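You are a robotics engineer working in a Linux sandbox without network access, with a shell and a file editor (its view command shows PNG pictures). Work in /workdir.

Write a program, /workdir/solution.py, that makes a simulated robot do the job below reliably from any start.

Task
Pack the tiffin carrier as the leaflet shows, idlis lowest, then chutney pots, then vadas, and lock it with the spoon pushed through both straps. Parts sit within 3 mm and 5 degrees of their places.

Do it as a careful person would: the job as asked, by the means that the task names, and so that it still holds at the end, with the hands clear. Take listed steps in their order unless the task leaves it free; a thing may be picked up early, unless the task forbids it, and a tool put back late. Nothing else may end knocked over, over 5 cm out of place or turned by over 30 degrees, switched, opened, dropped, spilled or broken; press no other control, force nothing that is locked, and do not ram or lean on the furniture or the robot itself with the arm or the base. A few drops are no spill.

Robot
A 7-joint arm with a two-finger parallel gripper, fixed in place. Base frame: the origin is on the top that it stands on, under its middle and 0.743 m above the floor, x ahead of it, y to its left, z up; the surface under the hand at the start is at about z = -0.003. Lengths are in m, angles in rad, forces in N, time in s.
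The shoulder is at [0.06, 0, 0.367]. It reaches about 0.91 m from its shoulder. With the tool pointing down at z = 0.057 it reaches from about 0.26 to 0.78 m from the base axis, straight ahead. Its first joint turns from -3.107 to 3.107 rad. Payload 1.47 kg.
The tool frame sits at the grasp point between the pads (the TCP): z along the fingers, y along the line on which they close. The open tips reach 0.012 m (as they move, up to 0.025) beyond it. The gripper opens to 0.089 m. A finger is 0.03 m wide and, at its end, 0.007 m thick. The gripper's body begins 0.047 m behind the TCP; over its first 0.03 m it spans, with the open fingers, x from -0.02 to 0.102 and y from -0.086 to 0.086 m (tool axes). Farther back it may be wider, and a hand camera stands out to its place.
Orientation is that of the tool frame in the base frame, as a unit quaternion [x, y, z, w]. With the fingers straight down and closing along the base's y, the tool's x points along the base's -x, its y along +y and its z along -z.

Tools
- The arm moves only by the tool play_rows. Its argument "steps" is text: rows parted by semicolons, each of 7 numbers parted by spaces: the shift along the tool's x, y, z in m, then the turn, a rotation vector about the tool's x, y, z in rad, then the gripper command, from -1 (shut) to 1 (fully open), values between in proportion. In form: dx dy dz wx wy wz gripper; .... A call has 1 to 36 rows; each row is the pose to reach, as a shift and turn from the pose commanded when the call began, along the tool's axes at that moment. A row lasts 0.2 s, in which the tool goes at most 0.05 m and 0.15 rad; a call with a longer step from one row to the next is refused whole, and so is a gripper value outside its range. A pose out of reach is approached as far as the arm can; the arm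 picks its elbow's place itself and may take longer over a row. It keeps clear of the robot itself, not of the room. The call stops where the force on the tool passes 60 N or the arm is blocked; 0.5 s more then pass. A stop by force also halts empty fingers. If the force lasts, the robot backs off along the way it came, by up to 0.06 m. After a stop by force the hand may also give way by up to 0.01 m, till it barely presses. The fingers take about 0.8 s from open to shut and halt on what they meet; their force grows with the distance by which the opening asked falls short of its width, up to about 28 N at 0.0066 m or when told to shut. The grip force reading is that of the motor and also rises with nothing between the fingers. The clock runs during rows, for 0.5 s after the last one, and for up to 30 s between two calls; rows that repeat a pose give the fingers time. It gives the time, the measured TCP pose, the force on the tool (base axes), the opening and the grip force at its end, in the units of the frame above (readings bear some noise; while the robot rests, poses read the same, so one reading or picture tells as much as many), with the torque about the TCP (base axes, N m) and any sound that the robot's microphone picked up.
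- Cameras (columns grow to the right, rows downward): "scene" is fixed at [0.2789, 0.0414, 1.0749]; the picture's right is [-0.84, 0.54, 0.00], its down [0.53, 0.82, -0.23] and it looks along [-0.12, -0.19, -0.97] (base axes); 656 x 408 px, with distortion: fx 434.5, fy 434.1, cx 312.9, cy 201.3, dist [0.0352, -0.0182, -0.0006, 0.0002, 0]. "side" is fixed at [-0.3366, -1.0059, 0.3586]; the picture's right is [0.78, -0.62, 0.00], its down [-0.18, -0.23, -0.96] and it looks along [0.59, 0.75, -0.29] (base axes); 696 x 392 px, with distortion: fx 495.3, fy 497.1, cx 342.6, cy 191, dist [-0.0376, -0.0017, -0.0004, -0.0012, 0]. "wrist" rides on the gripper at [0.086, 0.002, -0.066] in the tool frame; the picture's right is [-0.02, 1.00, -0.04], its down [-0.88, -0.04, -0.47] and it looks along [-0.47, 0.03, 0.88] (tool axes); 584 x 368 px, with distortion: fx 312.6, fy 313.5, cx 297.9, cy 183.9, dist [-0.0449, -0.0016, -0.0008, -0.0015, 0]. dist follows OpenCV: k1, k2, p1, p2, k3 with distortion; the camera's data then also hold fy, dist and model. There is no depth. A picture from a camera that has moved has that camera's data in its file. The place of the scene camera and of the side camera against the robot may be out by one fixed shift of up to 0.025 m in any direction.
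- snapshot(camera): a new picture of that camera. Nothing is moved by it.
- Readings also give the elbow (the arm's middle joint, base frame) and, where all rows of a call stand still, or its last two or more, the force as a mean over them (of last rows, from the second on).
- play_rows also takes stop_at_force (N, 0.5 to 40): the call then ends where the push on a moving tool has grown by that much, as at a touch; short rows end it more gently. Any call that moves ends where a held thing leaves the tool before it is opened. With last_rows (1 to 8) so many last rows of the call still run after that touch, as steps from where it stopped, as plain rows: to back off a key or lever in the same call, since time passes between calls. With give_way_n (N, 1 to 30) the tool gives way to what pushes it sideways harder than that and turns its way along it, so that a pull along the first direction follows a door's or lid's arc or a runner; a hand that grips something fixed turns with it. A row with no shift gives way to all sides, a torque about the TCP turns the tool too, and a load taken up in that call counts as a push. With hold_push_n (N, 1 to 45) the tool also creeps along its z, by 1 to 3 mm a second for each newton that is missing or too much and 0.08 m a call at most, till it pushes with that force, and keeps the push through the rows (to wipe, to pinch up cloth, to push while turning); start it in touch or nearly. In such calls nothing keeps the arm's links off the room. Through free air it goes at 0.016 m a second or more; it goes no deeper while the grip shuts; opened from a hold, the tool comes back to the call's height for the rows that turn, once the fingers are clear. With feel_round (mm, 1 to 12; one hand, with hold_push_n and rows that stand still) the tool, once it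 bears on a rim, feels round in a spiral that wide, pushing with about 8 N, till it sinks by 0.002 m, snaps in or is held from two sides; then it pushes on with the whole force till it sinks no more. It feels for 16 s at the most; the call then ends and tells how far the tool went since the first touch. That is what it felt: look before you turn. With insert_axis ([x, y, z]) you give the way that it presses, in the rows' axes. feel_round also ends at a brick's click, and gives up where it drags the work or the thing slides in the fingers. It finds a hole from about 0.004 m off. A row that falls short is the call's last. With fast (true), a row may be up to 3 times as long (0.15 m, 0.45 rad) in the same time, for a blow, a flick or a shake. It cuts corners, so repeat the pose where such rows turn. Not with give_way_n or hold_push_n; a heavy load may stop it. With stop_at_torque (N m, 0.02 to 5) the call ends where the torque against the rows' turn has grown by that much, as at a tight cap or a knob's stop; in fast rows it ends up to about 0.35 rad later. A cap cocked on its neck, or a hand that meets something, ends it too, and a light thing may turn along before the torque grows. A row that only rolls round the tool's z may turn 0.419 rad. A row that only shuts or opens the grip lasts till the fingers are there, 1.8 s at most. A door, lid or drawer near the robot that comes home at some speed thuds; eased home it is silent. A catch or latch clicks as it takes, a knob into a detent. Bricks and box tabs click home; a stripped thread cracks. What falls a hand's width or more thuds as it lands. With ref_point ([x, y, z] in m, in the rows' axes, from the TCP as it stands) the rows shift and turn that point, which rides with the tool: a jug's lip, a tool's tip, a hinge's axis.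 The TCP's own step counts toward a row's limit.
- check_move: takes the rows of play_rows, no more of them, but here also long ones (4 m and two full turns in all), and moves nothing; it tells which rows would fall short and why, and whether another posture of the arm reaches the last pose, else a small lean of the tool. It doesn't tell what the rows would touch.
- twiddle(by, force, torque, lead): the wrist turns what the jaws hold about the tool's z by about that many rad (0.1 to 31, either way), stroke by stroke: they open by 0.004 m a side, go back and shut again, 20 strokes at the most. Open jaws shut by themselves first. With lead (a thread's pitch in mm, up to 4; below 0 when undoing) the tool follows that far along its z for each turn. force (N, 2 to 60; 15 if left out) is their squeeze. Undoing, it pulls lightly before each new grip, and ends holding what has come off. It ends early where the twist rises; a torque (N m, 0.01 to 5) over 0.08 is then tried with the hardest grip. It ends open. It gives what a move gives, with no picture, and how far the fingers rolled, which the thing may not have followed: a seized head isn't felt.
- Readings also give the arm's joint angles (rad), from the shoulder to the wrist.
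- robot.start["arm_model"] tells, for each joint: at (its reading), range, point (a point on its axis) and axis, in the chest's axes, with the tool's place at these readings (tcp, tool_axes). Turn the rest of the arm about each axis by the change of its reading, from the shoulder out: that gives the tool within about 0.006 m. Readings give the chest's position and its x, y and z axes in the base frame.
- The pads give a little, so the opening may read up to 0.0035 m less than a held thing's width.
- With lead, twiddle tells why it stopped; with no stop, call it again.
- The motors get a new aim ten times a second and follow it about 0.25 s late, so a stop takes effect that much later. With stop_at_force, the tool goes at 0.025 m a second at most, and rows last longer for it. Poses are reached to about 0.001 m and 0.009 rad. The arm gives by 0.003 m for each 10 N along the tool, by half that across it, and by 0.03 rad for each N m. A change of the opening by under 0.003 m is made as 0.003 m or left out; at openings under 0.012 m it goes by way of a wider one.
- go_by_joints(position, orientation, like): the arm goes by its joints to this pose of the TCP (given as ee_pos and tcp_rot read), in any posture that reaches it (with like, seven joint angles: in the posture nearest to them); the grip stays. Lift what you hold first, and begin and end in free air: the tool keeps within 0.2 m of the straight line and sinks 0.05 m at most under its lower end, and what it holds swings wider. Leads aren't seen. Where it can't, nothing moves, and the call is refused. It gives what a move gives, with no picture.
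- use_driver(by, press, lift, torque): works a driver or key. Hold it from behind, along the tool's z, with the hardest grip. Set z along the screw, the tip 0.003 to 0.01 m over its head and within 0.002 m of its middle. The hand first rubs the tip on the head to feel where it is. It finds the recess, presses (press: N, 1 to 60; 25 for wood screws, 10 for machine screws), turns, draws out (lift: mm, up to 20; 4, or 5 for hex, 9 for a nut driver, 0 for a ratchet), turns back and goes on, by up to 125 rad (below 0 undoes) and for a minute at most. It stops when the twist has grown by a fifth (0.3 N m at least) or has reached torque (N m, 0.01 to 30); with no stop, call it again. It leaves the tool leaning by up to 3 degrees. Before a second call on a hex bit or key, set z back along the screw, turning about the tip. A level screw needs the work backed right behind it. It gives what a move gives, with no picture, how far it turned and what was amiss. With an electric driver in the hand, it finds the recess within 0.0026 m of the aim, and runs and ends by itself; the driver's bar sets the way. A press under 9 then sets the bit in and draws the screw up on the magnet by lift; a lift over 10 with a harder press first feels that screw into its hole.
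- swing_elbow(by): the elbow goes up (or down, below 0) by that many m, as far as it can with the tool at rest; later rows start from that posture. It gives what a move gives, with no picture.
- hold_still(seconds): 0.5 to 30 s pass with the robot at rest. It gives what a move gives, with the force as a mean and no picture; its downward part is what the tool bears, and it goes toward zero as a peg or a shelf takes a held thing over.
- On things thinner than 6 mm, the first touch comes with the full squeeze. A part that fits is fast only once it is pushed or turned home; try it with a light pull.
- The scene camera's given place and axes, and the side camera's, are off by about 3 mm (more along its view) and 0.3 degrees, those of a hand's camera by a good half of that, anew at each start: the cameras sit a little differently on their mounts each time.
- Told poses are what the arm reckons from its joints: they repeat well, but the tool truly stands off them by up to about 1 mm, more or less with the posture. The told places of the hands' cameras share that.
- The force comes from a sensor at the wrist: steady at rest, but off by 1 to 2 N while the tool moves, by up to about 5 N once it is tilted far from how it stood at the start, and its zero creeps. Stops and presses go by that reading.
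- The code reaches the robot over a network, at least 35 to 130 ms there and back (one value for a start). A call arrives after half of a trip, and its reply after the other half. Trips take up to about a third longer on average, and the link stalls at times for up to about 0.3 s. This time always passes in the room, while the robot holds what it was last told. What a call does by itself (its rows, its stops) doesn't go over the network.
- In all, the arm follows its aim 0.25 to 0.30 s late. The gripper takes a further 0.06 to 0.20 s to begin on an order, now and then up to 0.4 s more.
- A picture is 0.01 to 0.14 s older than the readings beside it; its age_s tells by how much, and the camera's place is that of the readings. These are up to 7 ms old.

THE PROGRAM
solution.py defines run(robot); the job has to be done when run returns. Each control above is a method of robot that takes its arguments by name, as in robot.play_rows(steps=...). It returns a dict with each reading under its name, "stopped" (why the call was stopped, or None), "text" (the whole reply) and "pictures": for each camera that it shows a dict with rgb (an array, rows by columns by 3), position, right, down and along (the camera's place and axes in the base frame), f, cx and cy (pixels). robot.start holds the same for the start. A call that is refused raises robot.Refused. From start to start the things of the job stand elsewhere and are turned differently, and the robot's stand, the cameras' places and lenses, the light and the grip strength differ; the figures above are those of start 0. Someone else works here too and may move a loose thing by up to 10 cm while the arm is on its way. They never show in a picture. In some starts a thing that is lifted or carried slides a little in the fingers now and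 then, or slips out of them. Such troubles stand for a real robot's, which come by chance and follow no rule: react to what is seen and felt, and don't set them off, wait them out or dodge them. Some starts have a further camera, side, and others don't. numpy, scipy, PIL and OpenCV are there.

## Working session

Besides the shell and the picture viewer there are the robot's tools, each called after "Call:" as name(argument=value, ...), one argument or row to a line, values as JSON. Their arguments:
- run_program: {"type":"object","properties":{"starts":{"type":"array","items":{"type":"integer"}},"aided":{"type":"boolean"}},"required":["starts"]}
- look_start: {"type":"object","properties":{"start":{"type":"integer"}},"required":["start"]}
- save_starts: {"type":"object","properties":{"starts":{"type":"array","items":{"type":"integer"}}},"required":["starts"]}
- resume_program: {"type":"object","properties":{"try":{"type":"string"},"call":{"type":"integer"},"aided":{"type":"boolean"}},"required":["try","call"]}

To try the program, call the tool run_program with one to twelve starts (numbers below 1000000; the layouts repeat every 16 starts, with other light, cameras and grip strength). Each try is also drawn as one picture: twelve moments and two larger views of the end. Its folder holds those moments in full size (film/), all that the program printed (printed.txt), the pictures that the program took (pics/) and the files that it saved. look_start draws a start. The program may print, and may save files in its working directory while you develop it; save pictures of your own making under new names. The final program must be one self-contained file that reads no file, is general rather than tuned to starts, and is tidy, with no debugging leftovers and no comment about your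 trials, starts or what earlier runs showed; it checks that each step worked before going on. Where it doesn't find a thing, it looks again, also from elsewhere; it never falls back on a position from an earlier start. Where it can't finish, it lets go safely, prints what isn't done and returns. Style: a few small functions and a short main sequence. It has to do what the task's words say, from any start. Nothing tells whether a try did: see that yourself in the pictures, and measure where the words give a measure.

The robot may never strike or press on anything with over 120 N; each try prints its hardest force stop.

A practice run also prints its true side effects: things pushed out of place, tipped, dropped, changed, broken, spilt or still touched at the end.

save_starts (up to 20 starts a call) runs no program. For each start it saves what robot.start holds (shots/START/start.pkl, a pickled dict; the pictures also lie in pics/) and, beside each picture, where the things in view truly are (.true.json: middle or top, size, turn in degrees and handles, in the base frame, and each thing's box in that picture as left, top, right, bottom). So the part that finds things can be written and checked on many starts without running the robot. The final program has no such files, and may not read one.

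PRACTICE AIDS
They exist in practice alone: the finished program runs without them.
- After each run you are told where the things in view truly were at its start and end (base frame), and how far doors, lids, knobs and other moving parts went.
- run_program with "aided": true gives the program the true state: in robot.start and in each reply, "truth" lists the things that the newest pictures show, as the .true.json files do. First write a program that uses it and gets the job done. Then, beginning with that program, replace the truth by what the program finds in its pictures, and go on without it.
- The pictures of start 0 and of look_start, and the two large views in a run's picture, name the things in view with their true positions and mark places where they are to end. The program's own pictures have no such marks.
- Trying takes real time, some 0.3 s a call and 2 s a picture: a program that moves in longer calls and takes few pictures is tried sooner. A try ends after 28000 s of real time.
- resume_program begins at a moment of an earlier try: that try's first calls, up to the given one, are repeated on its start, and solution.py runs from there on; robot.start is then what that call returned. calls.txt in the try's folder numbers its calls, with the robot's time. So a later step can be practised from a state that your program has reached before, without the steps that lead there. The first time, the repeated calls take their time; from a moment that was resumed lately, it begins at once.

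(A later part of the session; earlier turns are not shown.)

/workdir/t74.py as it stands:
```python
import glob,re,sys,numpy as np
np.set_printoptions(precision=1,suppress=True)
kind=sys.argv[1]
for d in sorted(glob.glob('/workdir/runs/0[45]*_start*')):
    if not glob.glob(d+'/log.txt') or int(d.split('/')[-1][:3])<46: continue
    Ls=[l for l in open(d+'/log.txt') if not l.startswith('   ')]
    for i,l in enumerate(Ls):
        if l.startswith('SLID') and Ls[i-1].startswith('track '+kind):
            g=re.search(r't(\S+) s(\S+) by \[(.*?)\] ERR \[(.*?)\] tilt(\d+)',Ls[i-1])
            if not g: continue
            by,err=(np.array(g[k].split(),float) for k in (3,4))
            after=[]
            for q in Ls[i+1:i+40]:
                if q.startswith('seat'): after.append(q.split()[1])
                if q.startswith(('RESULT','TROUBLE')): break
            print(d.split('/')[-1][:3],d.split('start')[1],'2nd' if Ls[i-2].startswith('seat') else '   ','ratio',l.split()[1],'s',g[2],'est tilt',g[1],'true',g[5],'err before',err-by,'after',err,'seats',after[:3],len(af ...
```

```bash
cd /workdir; python3 t74.py lid | cut -c1-140; echo; python3 t74.py tin | tail -24| cut -c1-140
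```

```text
046 27 2nd ratio 0.12 s 0.52 est tilt 0.7 true 0 err before [-0.8 -0.6  7.1] after [-0.8 -0.7 -0. ] seats ['0.2'] 1
048 105     ratio 0.25 s 0.59 est tilt 1.4 true 1 err before [-0.3 -0.1  3.6] after [ 0.4 -1.1 -0.6] seats ['0.4'] 1
048 109     ratio 0.24 s 0.47 est tilt 0.6 true 1 err before [0.  0.5 4.3] after [-1.   0.2  1.4] seats ['-0.0'] 1
049 105     ratio 0.24 s 0.54 est tilt 0.6 true 0 err before [ 0.3 -0.1  2.4] after [-0.7 -0.1 -0.5] seats ['1.3', '1.1', '1.3'] 4
049 107     ratio 0.22 s 0.43 est tilt 0.9 true 0 err before [1.8 0.8 1.8] after [-0.2 -0.8  1. ] seats ['2.2', '0.9'] 2
049 111     ratio 0.16 s 0.51 est tilt 0.6 true 0 err before [ 0.4 -0.1  5.2] after [-0.5  0.4  0.3] seats ['0.2'] 1
050 112     ratio 0.20 s 0.47 est tilt 0.5 true 0 err before [0.5 0.3 3.2] after [0.6 0.4 0.5] seats ['2.1', '0.8'] 2
050 113     ratio 0.12 s 0.54 est tilt 0.6 true 0 err before [-0.2  0.8  6.7] after [ 0.1  0.9 -0.1] seats ['-0.3'] 1
050 116 2nd ratio 0.15 s 0.55 est tilt 0.7 true 0 err before [-1.4  0.3  4.8] after [-1.7  0.2 -0.2] seats ['1.9', '2.1', '-0.3'] 3
050 119     ratio 0.10 s 0.53 est tilt 0.4 true 0 err before [0.5 0.1 6.7] after [-0.3  0.5 -0.8] seats ['2.1', '0.3'] 2
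050 120     ratio 0.25 s 0.44 est tilt 0.6 true 0 err before [-0.7  0.9  0.1] after [-1.4  1.2  0.8] seats ['0.9'] 1
050 125     ratio 0.30 s 0.50 est tilt 0.4 true 0 err before [-1.3  1.6 -1. ] after [-1.4  1.1  0.2] seats ['1.5', '1.3', '1.5'] 13
053 125     ratio 0.27 s 0.51 est tilt 0.4 true 0 err before [-2.   1.7  2.1] after [-2.4  1.2  0.2] seats ['1.1', '1.3', '1.1'] 3
054 141     ratio 0.07 s 0.51 est tilt 0.4 true 0 err before [-1.9  0.1  4.2] after [-1.6 -0.1  0.6] seats ['0.8'] 1

050 125     ratio 0.15 s 0.37 est tilt 2.9 true 3 err before [2.  1.  4.7] after [-0.9  2.4  5. ] seats ['4.3', '2.6'] 2
050 125 2nd ratio 0.20 s 0.37 est tilt 0.5 true 1 err before [1.4 0.2 1.6] after [-0.5  1.6  1.9] seats ['2.6'] 1
051 108     ratio 0.09 s 0.29 est tilt 0.9 true 2 err before [0.4 1.2 0.4] after [-0.3  0.3  1.8] seats ['2.1', '2.3'] 2
051 122     ratio 0.15 s 0.27 est tilt 0.5 true 1 err before [0.2 0.  0.8] after [-0.2  0.3  2. ] seats ['1.7'] 1
051 122     ratio 0.14 s 0.28 est tilt 0.9 true 1 err before [ 0.6 -1.5  0.3] after [ 0.1 -0.4  1.7] seats ['1.6'] 1
051 124     ratio 0.12 s 0.30 est tilt 0.4 true 1 err before [ 1.4  0.7 -0.1] after [1.4 1.1 1.6] seats ['2.2'] 1
051 127     ratio 0.11 s 0.35 est tilt 0.8 true 1 err before [ 0.9 -1.7 -0.2] after [-0.4 -2.   1.2] seats ['2.2', '2.4'] 2
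051 128 2nd ratio 0.10 s 0.39 est tilt 7.3 true 7 err before [-0.9 -1.4 10.3] after [ 1.4  4.2 11.3] seats ['2.1'] 1
051 128     ratio 0.12 s 0.36 est tilt 0.8 true 1 err before [ 0.7 -0.6  0.1] after [0.1 0.3 1.1] seats ['2.6'] 1
051 132     ratio 0.14 s 0.36 est tilt 0.3 true 0 err before [-1.1 -0.3  4.6] after [-1.6 -0.8 -0.4] seats ['2.2'] 1
051 132     ratio 0.12 s 0.35 est tilt 0.4 true 1 err before [-0.6  0.2 -0.3] after [-1.8  0.2  0.8] seats ['1.9'] 1
051 133     ratio 0.11 s 0.33 est tilt 0.7 true 1 err before [ 0.8 -0.3  1.2] after [-0.3 -0.7  1.8] seats ['2.0'] 1
052 128     ratio 0.11 s 0.38 est tilt 0.2 true 1 err before [-0.4 -0.7  0.1] after [-0.7  0.3  1.3] seats ['2.4'] 1
053 125 2nd ratio 0.06 s 0.38 est tilt 0.3 true 0 err before [-0.2 -0.5  6.9] after [0.3 0.2 0.5] seats ['2.2'] 1
053 125 2nd ratio 0.27 s 0.50 est tilt 0.3 true 0 err before [0.  0.3 2.2] after [0.4 1.1 0.6] seats ['2.3'] 1
053 125     ratio 0.07 s 0.38 est tilt 0.5 true 1 err before [ 1.2  1.  -0.2] after [0.1 1.4 1.6] seats ['2.0'] 1
054 134     ratio 0.14 s 0.44 est tilt 0.5 true 0 err before [-0.3 -0.8  6.7] after [ 0.1 -1.4  1.6] seats ['2.2'] 1
054 136     ratio 0.09 s 0.30 est tilt 2.8 true 4 err before [ 1.6 -1.1  5.5] after [0.8 1.4 6.5] seats ['2.9', '3.0', '2.8'] 11
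054 137     ratio 0.23 s 0.39 est tilt 1.2 true 3 err before [-0.8  1.5  3.7] after [2.  2.1 0.7] seats ['2.1'] 1
054 141     ratio 0.11 s 0.32 est tilt 0.5 true 1 err before [ 0.6  0.5 -0.6] after [0.5 0.6 1.2] seats ['1.7'] 1
054 144     ratio 0.14 s 0.32 est tilt 0.2 true 1 err before [ 0.2 -1.2 -0.8] after [-0.4 -0.8  0.6] seats ['2.0'] 1
054 146     ratio 0.13 s 0.44 est tilt 0.8 true 1 err before [ 1.2 -1.1  0.1] after [ 0.3 -0.8  1.6] seats ['2.4'] 1
054 148     ratio 0.22 s 0.39 est tilt 0.5 true 0 err before [-1.4  0.3 -0.4] after [ 0.1  0.2 -0.4] seats ['2.2'] 1
054 163     ratio 0.08 s 0.35 est tilt 3.7 true 5 err before [2.2 0.6 6.7] after [-0.9 -0.1  7.6] seats ['3.3', '2.5'] 2
```

```bash
cd /workdir && sed -n 2020,2215p runs/054_start163/log.txt | grep -v -E " hold t|check_move every" | sed -E "s/; the commanded pose is now the measured one//; s/ M \[[^]]*\]//; s/ t[0-9]+ / /; s/stopped in row ([0-9]+).*as much as was asked.*/TOUCH\1/; s/stop_at=/@/; s/ +/ /g; s/\[ /[/g; s/ \]/]/g" | grep -v " hold " | cut -c1-165 | head -120
```

```text
PLAN spoon[250.9 -423.6 -3.9] y-95.0 t3.0 s0.11 c22.4 [-0. 0. 0.0022 0. 0.037] [180. 0.014 180. 0.]
 perch 6.0 135.3 spoon[282.1 -66.7 -3.9] y85.0 t3.0 s0.00 0 (0,)
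 perch 3.6 31.4 spoon[73.6 -228.2 -3.9] y175.0 t3.0 s0.00 0 (0,)
 perch 1.6 24.0 spoon[250.9 -423.6 -3.9] y-95.0 t3.0 s0.00 0 (180,)
 perch 2.4 29.8 spoon[459.4 -262. -3.9] y-5.0 t3.0 s0.00 0 (180,)
 #1549 play 1 [259.4 -337. 252.4] y84.9 l-15.1 r0.2 F [0.07, -0.23, 0.79] g50.8/0.0 q [-1.1 0. -0. 2.2 0.1 1.1 0.5] 
 #1550 play 4 [259.1 -337.1 332.2] y84.9 l-15.1 r0.2 F [0.1, -0.6, 0.6] g50.8/0.0 q [-1.1 -0.1 -0. 2.1 0.1 1.4 0.5] 
 #1551 go_b [250.4 -423.6 330.2] y84.7 l-0.2 r0.1 F [0.0, -0.6, 0.8] g50.8/0.1 q [-1.1 -0. -0.1 2. 0. 1.1 0.5] 
 #1553 play 9 [251.1 -424.2 123.5] y84.8 l-0.3 r0.2 F [0.2, -0.5, 0.6] g50.8/0.0 q [-1.1 0.3 -0. 2.3 0. 0.5 0.5] 
 #1555 snap s159
track spoon[251.3 -416. -3.9] y-95.4 t3.0 s0.60 by [0.4 7.5 0.] no truth was0.35 +0
 #1556 play 1 [251.5 -416.5 124.2] y84.7 l-0.1 r0.1 F [-0.3, 0.1, 0.2] g50.8/0.0 q [-1.1 0.3 -0. 2.3 0. 0.5 0.5] 
 #1557 play 14 @3 [251. -415.8 54.6] y84.7 l-0.2 r0.1 F [-0.1, 0.0, 0.8] g50.8/0.1 q [-1.1 0.5 -0. 2.3 0. 0.4 0.5] 
 #1559 snap s160
track spoon[251.4 -415.6 -3.9] y-95.3 t3.0 s0.56 by [0.2 0.4 0.] no truth was0.47 +0
 #1560 play 1 [252.1 -415.2 54.8] y84.7 l-0.2 r0.1 F [-0.4, 0.0, 0.9] g50.8/0.1 q [-1.1 0.5 -0. 2.3 0. 0.4 0.5] 
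 #1561 play 11 @3 [250.8 -416.5 24.7] y84.7 l-0.2 r0.1 F [0.3, -0.5, 0.7] g50.8/0.1 q [-1.1 0.6 -0. 2.2 0. 0.3 0.5] 
 #1562 play 1 [251.8 -416.5 24.7] y84.7 l-0.2 r0.1 F [-0.02, -0.38, 0.64] g35.5/27.8 q [-1.1 0.6 -0. 2.2 0. 0.3 0.5] 
 #1564 snap s161
track spoon[251.9 -415.4 -3.9] y-95.0 t3.0 s0.47 by [0. 0.2 0.] no truth was0.43 +0
 #1565 play 2 [251.6 -416. 44.9] y84.7 l-0.1 r0.1 F [0.0, -0.5, 0.2] g35.5/27.8 q [-1.1 0.5 -0. 2.3 0. 0.3 0.5] 
 #1566 play 12 [251.1 -415.4 332.] y84.7 l-0.2 r0.1 F [-0.1, -0.6, -0.1] g35.5/27.5 q [-1. -0. -0.1 2.1 -0. 1.1 0.5] 
 #1567 go_b [439.1 21.4 330.1] y-176.2 l0.0 r0.0 F [-0.1, -0.8, 0.1] g35.5/27.7 q [0. -0.3 0. 2.3 0. 1.1 -0.] 
 #1569 play 5 [367. 16.2 257.8] y-176.3 l0.0 r0.0 F [-0.1, -0.7, 0.1] g35.5/27.4 q [0. -0.5 0. 2.7 0. 0.9 -0.] 
 #1571 snap s162
track spoon[364. 15.8 227.6] y3.4 t3.2 s0.34 by [-2. -0.4 -1.4] no truth was0.26 +0
shows 0.19 ERR [0.5 -0.4 -1.6] tilt0 dyaw-0.3
 pose c2.2 66 [0.055 0. 0.34 10. 0.089]
 #1572 play 5 [438.9 20.3 332.] y-176.3 l-0.1 r-0.0 F [-0.2, -0.3, -0.3] g35.5/27.4 q [0. -0.3 0. 2.3 0. 1.1 -0.] 
 #1573 go_b [424.3 107.3 345.3] y69.8 l10.1 r-0.1 F [0.5, -0.3, -0.5] g35.5/28.0 q [0.3 -0.2 0. 2.2 -0.1 1.3 2.3] 
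 #1575 play 7 [274.6 62.8 346.7] y69.9 l10.1 r0.0 F [-0.3, -0.6, 0.1] g35.5/27.2 q [0.4 -0.8 0. 2.6 -0.1 1.4 2.3] 
 #1577 snap s163
shows 0.35 ERR [0.5 -0.4 -1.6] tilt0 dyaw-0.3
 #1578 play 7 [424.9 106.9 347.2] y69.9 l10.1 r0.0 F [0.0, 0.2, -0.2] g35.5/27.7 q [0.3 -0.2 0. 2.2 -0.1 1.3 2.3] 
 #1579 go_b [439.8 21. 330.1] y-176.3 l-0.1 r0.1 F [-0.2, -0.6, 0.2] g35.5/27.6 q [0.1 -0.3 -0. 2.3 -0. 1.1 -0.] 
 #1581 play 5 [365.6 17. 257.7] y-176.4 l-0.0 r0.1 F [0.0, -0.3, -0.1] g35.5/28.0 q [0.1 -0.5 -0. 2.7 -0. 0.9 -0.] 
 #1583 snap s164
track spoon[363.3 16.7 227.5] y3.5 t3.2 s0.33 by [-1.5 -0.2 -1.6] no truth was0.30 +0
shows 0.22 ERR [0.5 -0.4 -1.6] tilt0 dyaw-0.3
 #1584 play 17 @3 [527.3 27.5 264.7] y-176.2 l-3.1 r-0.3 F [-0.6, -0.2, 0.1] g35.2/28.3 q [0.1 0.1 -0. 2.1 0. 1. -0.] 
 #1585 play 12 @3 [527.2 27.5 209.] y-176.2 l-3.5 r-0.3 F [0.0, 0.1, 0.9] g35.2/27.5 q [0.1 0.2 -0. 2.2 0. 0.9 -0.] 
DROOP 9.5
 #1586 play 6 @3 [528.8 27.4 264.4] y-176.5 l-6.0 r0.4 F [0.1, -0.9, 0.0] g35.2/27.6 q [0.1 0.1 -0. 2. -0. 1.1 0.] 
 #1587 play 12 @3 [528.1 27.4 208.2] y-176.7 l-6.1 r-0.1 F [-0.2, -0.3, 0.3] g35.2/27.7 q [0.1 0.2 -0. 2.1 0. 0.9 -0.] 
 #1588 play 1 [528.1 27.4 208.2] y-176.7 l-6.0 r-0.1 F [0.0, -0.3, 0.4] g35.2/27.4 q [0.1 0.2 -0. 2.1 0. 0.9 -0.] 
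 #1589 play 1 [528. 27.4 207.] y-176.7 l-6.0 r-0.1 F [0.1, -0.3, 0.1] g35.2/27.1 q [0.1 0.2 -0. 2.1 0. 0.9 -0.] 
 #1590 play 1 [528.1 27.4 207.2] y-176.7 l-6.0 r-0.1 F [0.3, -0.3, 0.0] g35.2/27.9 q [0.1 0.2 -0. 2.1 0. 0.9 -0.] 
 #1591 play 1 [528.4 27.2 205.7] y-176.7 l-6.0 r-0.1 F [0.4, -0.3, 0.0] g35.2/27.5 q [0.1 0.2 -0. 2.1 0. 0.9 -0.] 
 #1592 play 1 [528.5 27.2 205.5] y-176.7 l-6.0 r-0.1 F [0.5, -0.6, -0.2] g35.2/27.8 q [0.1 0.2 -0. 2.1 0. 0.9 -0.] 
 #1593 play 1 [528.2 27.4 204.3] y-176.7 l-6.0 r-0.1 F [0.2, -0.4, 0.0] g35.2/28.2 q [0.1 0.2 -0. 2.1 0. 0.9 -0.] 
 #1594 play 1 [528.2 27.4 203.1] y-176.7 l-6.1 r-0.1 F [0.0, -0.5, -0.2] g35.2/27.6 q [0.1 0.2 -0. 2.1 0. 0.9 -0.] 
 #1595 play 1 [528. 27.5 203.] y-176.7 l-6.0 r-0.1 F [0.3, -0.3, 0.1] g35.2/27.5 q [0.1 0.2 -0. 2.1 0. 0.9 -0.] 
 #1596 play 1 [528. 27.5 203.] y-176.7 l-6.0 r-0.1 F [0.3, -0.2, 0.3] g35.2/27.6 q [0.1 0.2 -0. 2.1 0. 0.9 -0.] 
 #1597 play 1 [528.4 27.5 201.6] y-176.7 l-6.0 r-0.1 F [0.2, -0.5, -0.1] g35.2/28.3 q [0.1 0.2 -0. 2.1 0. 0.9 -0.] 
 #1598 play 1 [528.5 27.5 201.5] y-176.7 l-6.0 r-0.1 F [0.0, -0.2, 0.1] g35.2/28.2 q [0.1 0.2 -0. 2.1 0. 0.9 -0.] 
 #1599 play 1 [528.5 27.5 200.1] y-176.6 l-6.2 r-0.1 F [-0.2, -0.2, 0.5] g35.2/28.2 q [0.1 0.2 -0. 2.1 0. 0.9 -0.] 
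DROOP 0.7
 #1600 play 2 [528.3 27.5 209.2] y-176.6 l-6.0 r-0.1 F [0.1, -0.5, -0.1] g35.2/28.2 q [0.1 0.2 -0. 2.1 0. 0.9 -0.] 
 #1601 play 4 [543.8 28.7 208.6] y-176.6 l-6.1 r-0.1 F [-0.2, -0.6, 0.0] g35.2/28.1 q [0.1 0.3 -0. 2. 0. 0.9 -0.] 
 #1602 play 6 @3 [543.9 28.6 182.7] y-176.6 l-6.4 r0.0 F [0.1, -0.4, 0.2] g35.2/27.9 q [0.1 0.3 -0. 2. 0. 0.9 -0.] 
 #1604 play 5 @1.3 [539.4 27.5 182.6] y-176.6 l-6.4 r0.0 F [0.5, -0.4, 0.0] g35.2/27.5 q [0.1 0.3 -0. 2.1 0. 0.9 -0.] 
PUSH 156 [0.4 0.2 -0.] [-0. 0.01 -0.01] 
 #1606 play 5 @1.3 [535. 27.6 182.3] y-176.6 l-6.5 r0.0 F [0.6, -0.4, 0.3] g35.2/28.1 q [0.1 0.3 -0. 2.1 0. 0.9 -0.] 
PUSH 152 [0.3 -0.1 0.2] [0. -0. -0.01] 
 #1608 play 5 @1.3 [530.9 27.7 183.5] y-176.6 l-6.5 r0.0 F [0.3, -0.3, -0.3] g35.2/27.8 q [0.1 0.3 -0. 2.1 0. 0.9 -0.] 
PUSH 148 [0.4 0.1 -0.2] [-0.01 0. -0.01] 
 #1610 play 5 @1.3 [526.7 26.9 182.] y-176.6 l-6.5 r0.0 F [-0.3, -0.2, -0.2] g35.2/28.1 q [0.1 0.3 -0. 2.1 0. 0.9 -0.] 
PUSH 144 [-0.1 0.2 -0.2] [0. -0.01 -0.] 
 #1612 play 5 @1.3 [521.2 27.8 183.4] y-176.6 l-6.5 r0.0 F [0.4, -0.6, -0.2] g35.2/28.1 q [0.1 0.3 -0. 2.1 0. 0.9 0.] 
PUSH 140 [0.1 0.2 -0.] [-0. 0.01 -0.01] 
 #1614 play 4 @1.3 [517.8 26.6 182.3] y-176.6 l-6.5 r0.0 F [0.6, -0.2, -0.3] g35.2/27.6 q [0.1 0.3 -0. 2.2 0. 0.8 -0.] 
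PUSH 136 [0.4 -0. -0.] [-0.01 -0.01 -0.01] 
 #1616 play 5 @1.3 [514. 27. 183.1] y-176.6 l-6.4 r0.0 F [0.2, -0.5, 0.1] g35.2/27.8 q [0.1 0.2 -0. 2.2 0. 0.8 -0.] 
PUSH 132 [0.1 0.1 0.2] [-0.01 0. -0.01] 
 #1618 play 5 @1.9 [508.2 25.7 182.7] y-176.6 l-6.5 r0.0 F [0.6, -0.1, -0.1] g35.2/27.7 q [0.1 0.2 -0. 2.2 0. 0.8 -0.] 
PUSH 128 [0.4 0.1 -0.3] [0. -0.01 -0.] 
 #1620 play 4 @1.9 [505.2 26. 182.1] y-176.6 l-6.5 r0.0 F [0.6, -0.7, -0.4] g35.2/28.3 q [0.1 0.2 -0. 2.2 0. 0.8 -0.] 
PUSH 124 [0.4 -0. -0.4] [-0.01 -0.01 -0.01] 
 #1622 play 5 @1.9 [500.2 24.9 182.9] y-176.6 l-6.3 r0.0 F [0.7, 0.3, -0.3] g35.2/27.6 q [0.1 0.2 -0. 2.2 0. 0.8 -0.] 
PUSH 120 [1. 0.4 -0.4] [0.01 -0.02 0.01] 
 #1624 play 5 @1.9 [496.2 25.4 183.1] y-176.6 l-6.2 r0.0 F [0.9, -0.7, 0.0] g35.2/28.2 q [0.1 0.2 -0. 2.2 0. 0.8 -0.] 
PUSH 116 [0.9 0. -0.4] [-0. -0.02 -0.] 
 #1626 play 5 @1.9 [492.4 25.3 183.] y-176.6 l-6.1 r0.0 F [1.6, 0.4, 0.9] g35.2/27.6 q [0.1 0.2 -0. 2.3 0. 0.8 -0.] 
PUSH 112 [1.6 0.7 1.] [0.05 -0.18 0.04] 
 #1628 play 5 [500.1 25.2 182.1] y-176.6 l-6.1 r-0.1 F [0.3, -0.5, 0.0] g35.2/28.1 q [0.1 0.2 -0. 2.2 0. 0.8 -0.] 
 #1629 play 3 [499. 26.1 182.8] y-176.6 l-6.1 r0.0 F [1.0, -0.3, -0.1] g35.2/28.0 q [0.1 0.2 -0. 2.2 0. 0.8 -0.] 
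 #1630 play 4 @1.9 [496. 25.1 182.] y-176.6 l-6.2 r0.0 F [1.0, -0.1, 0.1] g35.2/27.8 q [0.1 0.2 -0. 2.2 0. 0.8 -0.] 
PUSH 116 [1.1 0.1 -0.2] [-0.02 -0.01 -0.01] 
 #1632 play 5 @1.9 [492. 25. 183.5] y-176.6 l-6.2 r-0.1 F [1.1, -0.4, -0.5] g35.2/27.8 q [0.1 0.2 -0. 2.3 0. 0.8 -0.] 
PUSH 112 [1.4 0.1 -0.2] [0. -0.06 -0.01] 
 #1634 play 6 @1.9 [491.1 24.7 183.6] y-176.6 l-6.1 r0.0 F [1.8, -0.4, 0.8] g35.2/27.8 q [0.1 0.2 -0. 2.3 0. 0.8 -0.] TOUCH4
PUSH 108 [1.7 -0.2 0.9] [-0.02 -0.18 -0.02] STOP
 #1636 play 3 [496.5 25.4 181.] y-176.7 l-6.8 r0.0 F [0.9, -1.6, 0.5] g35.2/28.2 q [0.1 0.2 -0. 2.2 0. 0.8 0.] 
 #1637 play 3 [494.9 26.1 181.9] y-175.8 l-6.6 r-0.4 F [1.8, -1.4, 0.4] g35.2/28.2 q [0.1 0.2 0. 2.2 0. 0.8 -0.] 
 #1638 play 4 @1.9 [494.6 25.6 181.7] y-175.6 l-6.5 r0.1 F [1.6, -0.2, 1.2] g35.2/28.2 q [0.1 0.2 0. 2.2 -0. 0.8 -0.] TOUCH3
PUSH 112 [1.7 0.1 0.6] [-0. -0.12 -0.] STOP
 #1640 play 3 [500.4 25.8 180.8] y-175.6 l-6.4 r0.2 F [0.6, -0.2, 0.1] g35.2/28.1 q [0.1 0.2 0. 2.2 -0. 0.8 -0.] 
 #1641 play 3 [499.5 25.2 181.9] y-177.0 l-6.9 r0.3 F [0.3, -0.4, 0.0] g35.2/28.0 q [0.1 0.2 -0. 2.2 -0. 0.8 0.] 
 #1642 play 4 @1.9 [496.5 25.5 181.5] y-176.9 l-6.9 r0.3 F [1.3, -0.3, 0.2] g35.2/27.9 q [0.1 0.2 -0. 2.2 -0. 0.8 0.] 
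PUSH 116 [1.5 0.1 0.4] [-0.04 -0.12 0.1] 
 #1644 play 5 @1.9 [495.9 24.7 181.1] y-177.1 l-7.0 r-0.1 F [0.6, -0.5, 0.8] g35.2/27.5 q [0.1 0.2 -0. 2.2 0. 0.8 0.] TOUCH4
PUSH 112 [0.5 -1.5 0.3] [-0.34 -0.08 0.35] STOP
 #1646 play 3 [500.1 24.7 179.6] y-177.4 l-7.0 r-0.0 F [-0.4, -2.2, 0.0] g35.2/28.4 q [0.1 0.2 -0. 2.2 0. 0.8 0.] 
 #1647 play 5 [499.4 23.1 180.5] y-177.9 l-6.5 r-0.1 F [0.3, -0.5, 0.3] g35.2/27.9 q [0.1 0.2 -0. 2.2 0. 0.8 0.] 
 #1648 play 4 @1.9 [497.3 22.5 180.4] y-177.0 l-6.1 r-0.2 F [0.6, 0.3, 0.7] g35.2/28.5 q [0.1 0.2 -0. 2.2 0. 0.8 -0.] 
PUSH 116 [0.7 0.4 0.4] [-0.01 0.06 -0.01] 
 #1650 play 6 @1.9 [495.8 22.4 180.6] y-177.0 l-6.0 r-0.3 F [1.5, 0.0, 0.7] g35.2/28.0 q [0.1 0.2 -0. 2.3 0. 0.8 -0.] TOUCH3
PUSH 112 [1.9 0.4 1.6] [0.01 -0.14 -0.] STOP
 #1652 play 3 [500.1 23.4 180.8] y-177.0 l-5.8 r-0.2 F [0.5, 0.0, -0.1] g35.2/28.2 q [0.1 0.2 -0. 2.2 0. 0.8 -0.] 
 #1653 play 2 [500.3 22.2 179.7] y-177.6 l-8.0 r0.3 F [-0.2, -0.4, -0.9] g35.2/27.5 q [0.1 0.2 -0. 2.2 -0. 0.9 0.] 
 #1654 play 4 @1.9 [497.1 22.7 180.6] y-177.3 l-8.3 r-0.2 F [1.4, -0.7, 0.8] g35.2/27.9 q [0.1 0.2 -0. 2.2 0. 0.9 -0.] 
PUSH 116 [1.5 -0.6 0.7] [-0.06 -0.16 -0.05] 
 #1656 play 5 [505.8 23.7 179.4] y-177.1 l-8.3 r-0.1 F [0.1, -0.3, 0.1] g35.2/27.9 q [0.1 0.2 -0. 2.2 0. 0.9 -0.] 
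 #1657 play 4 [503.9 24.1 180.4] y-176.4 l-7.2 r0.0 F [0.1, 2.5, 0.3] g34.8/26.9 q [0.1 0.2 -0. 2.2 -0. 0.8 -0.] 
 #1658 play 4 @1.9 [501.7 22.6 180.7] y-176.3 l-6.8 r-0.1 F [0.8, 3.2, 0.9] g35.2/27.5 q [0.1 0.2 -0. 2.2 0. 0.8 -0.] 
PUSH 120 [1.1 3.3 0.7] [0.46 0.03 -0.58] 
 #1660 play 6 @1.9 [496.4 24.2 181.4] y-175.3 l-6.7 r-0.0 F [1.7, 2.2, 0.4] g35.2/27.7 q [0.1 0.2 0. 2.2 -0. 0.8 -0.] 
PUSH 116 [1.9 2.6 -0.] [0.37 -0.15 -0.52] 
 #1662 play 5 [504. 24.5 180.8] y-175.1 l-6.8 r0.1 F [-0.9, 2.1, 0.8] g35.2/27.5 q [0.1 0.2 0. 2.2 -0. 0.8 -0.] 
 #1663 play 3 [503.9 24.9 181.6] y-176.2 l-6.7 r0.2 F [0.9, -2.0, -0.2] g35.2/27.4 q [0.1 0.2 -0. 2.2 -0. 0.8 -0.] 
```

View /workdir/runs/054_start163/film.png

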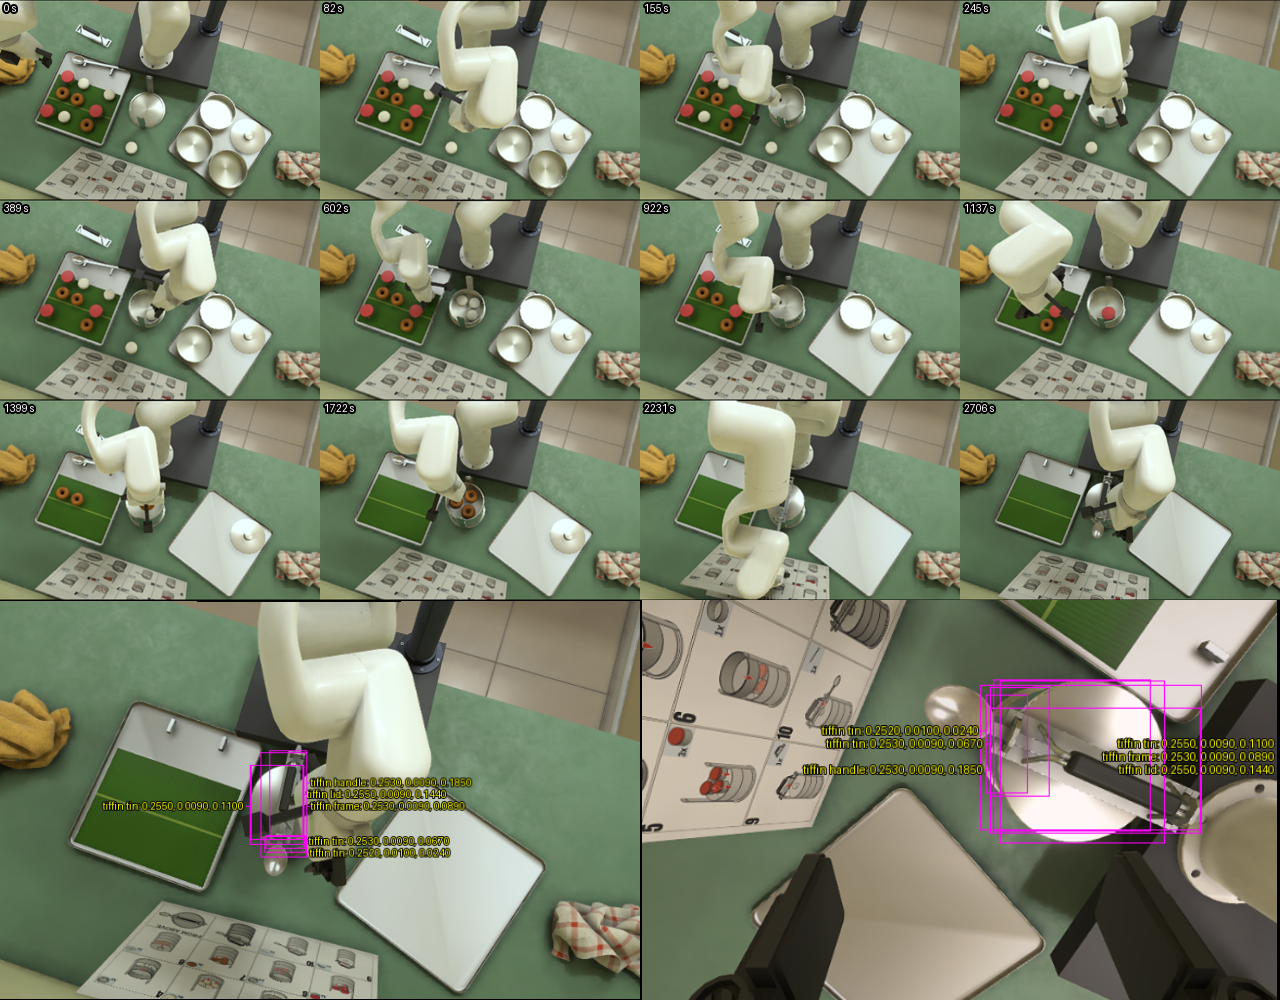

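```bash
cd /workdir; sed -n 190,205p runs/054_start163/log.txt | grep -v -E " hold |check_move every" | sed -E "s/; the commanded pose is now the measured one//; s/ t[0-9]+ / /; s/stopped in row ([0-9]+).*as much as was asked.*/TOUCH\1/; s/ +/ /g" | cut -c1-190; grep "PLAN idli" runs/054_start163/log.txt | head -2; echo ---137; awk '/PLAN spoon/{f=1} f' runs/054_start137/log.txt | grep -E "^(PUSH (2|1|8|4|0)[0-9]? |shows|track|SLID|DROOP)" | cut -c1-130; echo --- ; grep -h -B1 "TROUBLE the \(idli\|tin\) is not" runs/054_*/log.txt | grep LOST | cut -c1-140
```

```text
 #145 snap s017
track idli[274.6 36.3 213.1] y-61.3 t0.3 s0.41 by [-0.9 -0.5 -0.4] ERR [-0.4 -0.7 -1.9] tilt1 was0.36 +0
shows 0.27 ERR [ 0.9 0. -1.6] tilt0 dyaw0.4
 #154 play 4 [272.5 32.9 226.3] y-141.5 l-0.1 r-0.0 F [-0.2, -0.4, -0.4] M [0.07, -0.03, 0.0] g45.2/0.2 q [ 0.7 -1. -0.6 3. -0.6 1.1 -0.1] 
 #155 play 33 stop_at=2.5 [272.2 33.2 119.3] y-141.4 l-0.1 r-0.0 F [-0.6, 0.0, -0.1] M [0.02, -0.1, 0.0] g45.2/0.1 q [ 1. -0.7 -1.3 3. -1.2 0.8 0.2] TOUCH23
 #156 play 12 stop_at=2.5 [272.6 33.8 118.8] y-141.5 l0.1 r0.0 F [-0.9, -0.4, -0.8] M [0.05, -0.07, -0.03] g45.2/0.5 q [ 1. -0.7 -1.3 3. -1.2 0.7 0.2] TOUCH2
TROUBLE the idli does not go in
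PLAN idli[ 363.3 -292.7   -2.6] y0.0 t0.0 s0.82 c14.9 [0.005  0.     0.0046 0.     0.0457] [280.      0.014 215.      0.006]
PLAN idli[ 363.6 -293.    -2.6] y0.0 t0.0 s0.41 c17.8 [-0.005   0.      0.0046  0.      0.0457] [125.      0.014  35.      0.006]
---137
track spoon[233.4  17.2   2.8] y86.3 t0.0 s0.60 by [0.4 0.6 0. ] no truth was0.53 +0
track spoon[233.4  17.1   2.8] y86.3 t0.0 s0.55 by [-0.1 -0.1  0. ] no truth was0.53 +0
track spoon[233.9  16.9   2.8] y86.7 t0.0 s0.45 by [ 0.2 -0.2  0. ] no truth was0.36 +0
track spoon[353.1  80.6   1.1] y86.2 t3.0 s0.65 by [ 0.7 -1.6  0. ] no truth was0.25 +0
track spoon[353.4  80.5   1.1] y86.1 t3.0 s0.58 by [ 0.3 -0.2  0. ] no truth was0.48 +0
track spoon[353.4  79.6   1.1] y86.8 t3.0 s0.46 by [-0.3 -0.8  0. ] no truth was0.36 +0
track spoon[ 402.3 -438.7  204. ] y-49.7 t3.1 s0.48 by [-2.4  1.4 -5.2] no truth was0.25 +0
SLID 0.34 no truth
shows 0.19 ERR [-0.2  0.6 -1.2] tilt0 dyaw0.7
DROOP 0.8
PUSH 88 [-0.1 -0.  -0.1] [-0.    0.02 -0.  ] 
PUSH 84 [ 0.1 -0.1 -0.1] [ 0.    0.01 -0.01] 
PUSH 80 [-0.  -0.2 -0.1] [-0.01  0.02 -0.01] 
PUSH 48 [ 0.  -0.2 -0.1] [-0.    0.01 -0.01] 
PUSH 44 [ 0.  -0.2 -0.1] [ 0.  0. -0.] 
PUSH 40 [ 0.  -0.1 -0.2] [-0.01  0.01 -0.  ] 
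PUSH 28 [ 0.1 -0.2 -0.2] [0.01 0.02 0.  ] 
PUSH 24 [-0.3 -0.2 -1.9] [-0.01  0.02 -0.01] 
PUSH 20 [ 0.  -0.1  0.2] [-0.02  0.06 -0.  ] 
PUSH 16 [ 0.8 -0.2  0.2] [-0.02 -0.07  0.01] 
PUSH 12 [ 1.  -0.1  0.3] [ 0.01 -0.07 -0.01] 
PUSH 8 [ 0.3 -0.2  0.2] [ 0.01  0.03 -0.  ] 
PUSH 4 [ 0.  -0.2 -0.1] [0.   0.01 0.01] 
PUSH 0 [ 0.  -0.2  0. ] [-0.01  0.01 -0.  ] 
track frame[ 335.6 -360.    -1.2] y-49.2 t0.0 s0.36 by [-7.2  8.3 -0. ] ERR [-0.4  1.  -1.2] tilt0 dyaw-0.2 was0.11 +16
track spoon[ 408.8 -443.9  134. ] y-48.3 t0.0 s0.43 by [ 3.8 -3.  -0. ] no truth was0.10 +0
track frame[ 335.1 -359.4   -1.2] y-49.3 t0.0 s0.35 by [-0.5  0.7 -0. ] ERR [-0.9  0.6 -1.2] tilt0 dyaw-0.3 was0.31 +16
track spoon[ 397.5 -431.6  134. ] y-48.5 t0.0 s0.48 by [-5.7  6.4  0. ] no truth was0.08 +0
---
LOST idli[ 430.8 -178.5    2.8] y0.0 t0.0 s-0.02 by [-0.   0.1  0. ] ERR [  8.8 -55.5  -0.2] tilt0 was-0.02 +0
LOST idli[ 348.4 -361.3   -4.1] y-0.0 t0.0 s0.01 by [0. 0. 0.] ERR [-31.6 -88.3  -1.1] tilt0 was0.01 +0
LOST tin[ 370.  -448.2   -2.8] y-0.0 t0.0 s0.00 by [-0.  0.  0.] ERR [25.  15.8 -0.8] tilt0 was0.00 +0
LOST idli[ 463.2 -586.7   -4.6] y0.0 t0.0 s0.06 by [-0.   0.1  0. ] ERR [ 16.2 -62.7  -0.6] tilt0 was0.05 +0
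```

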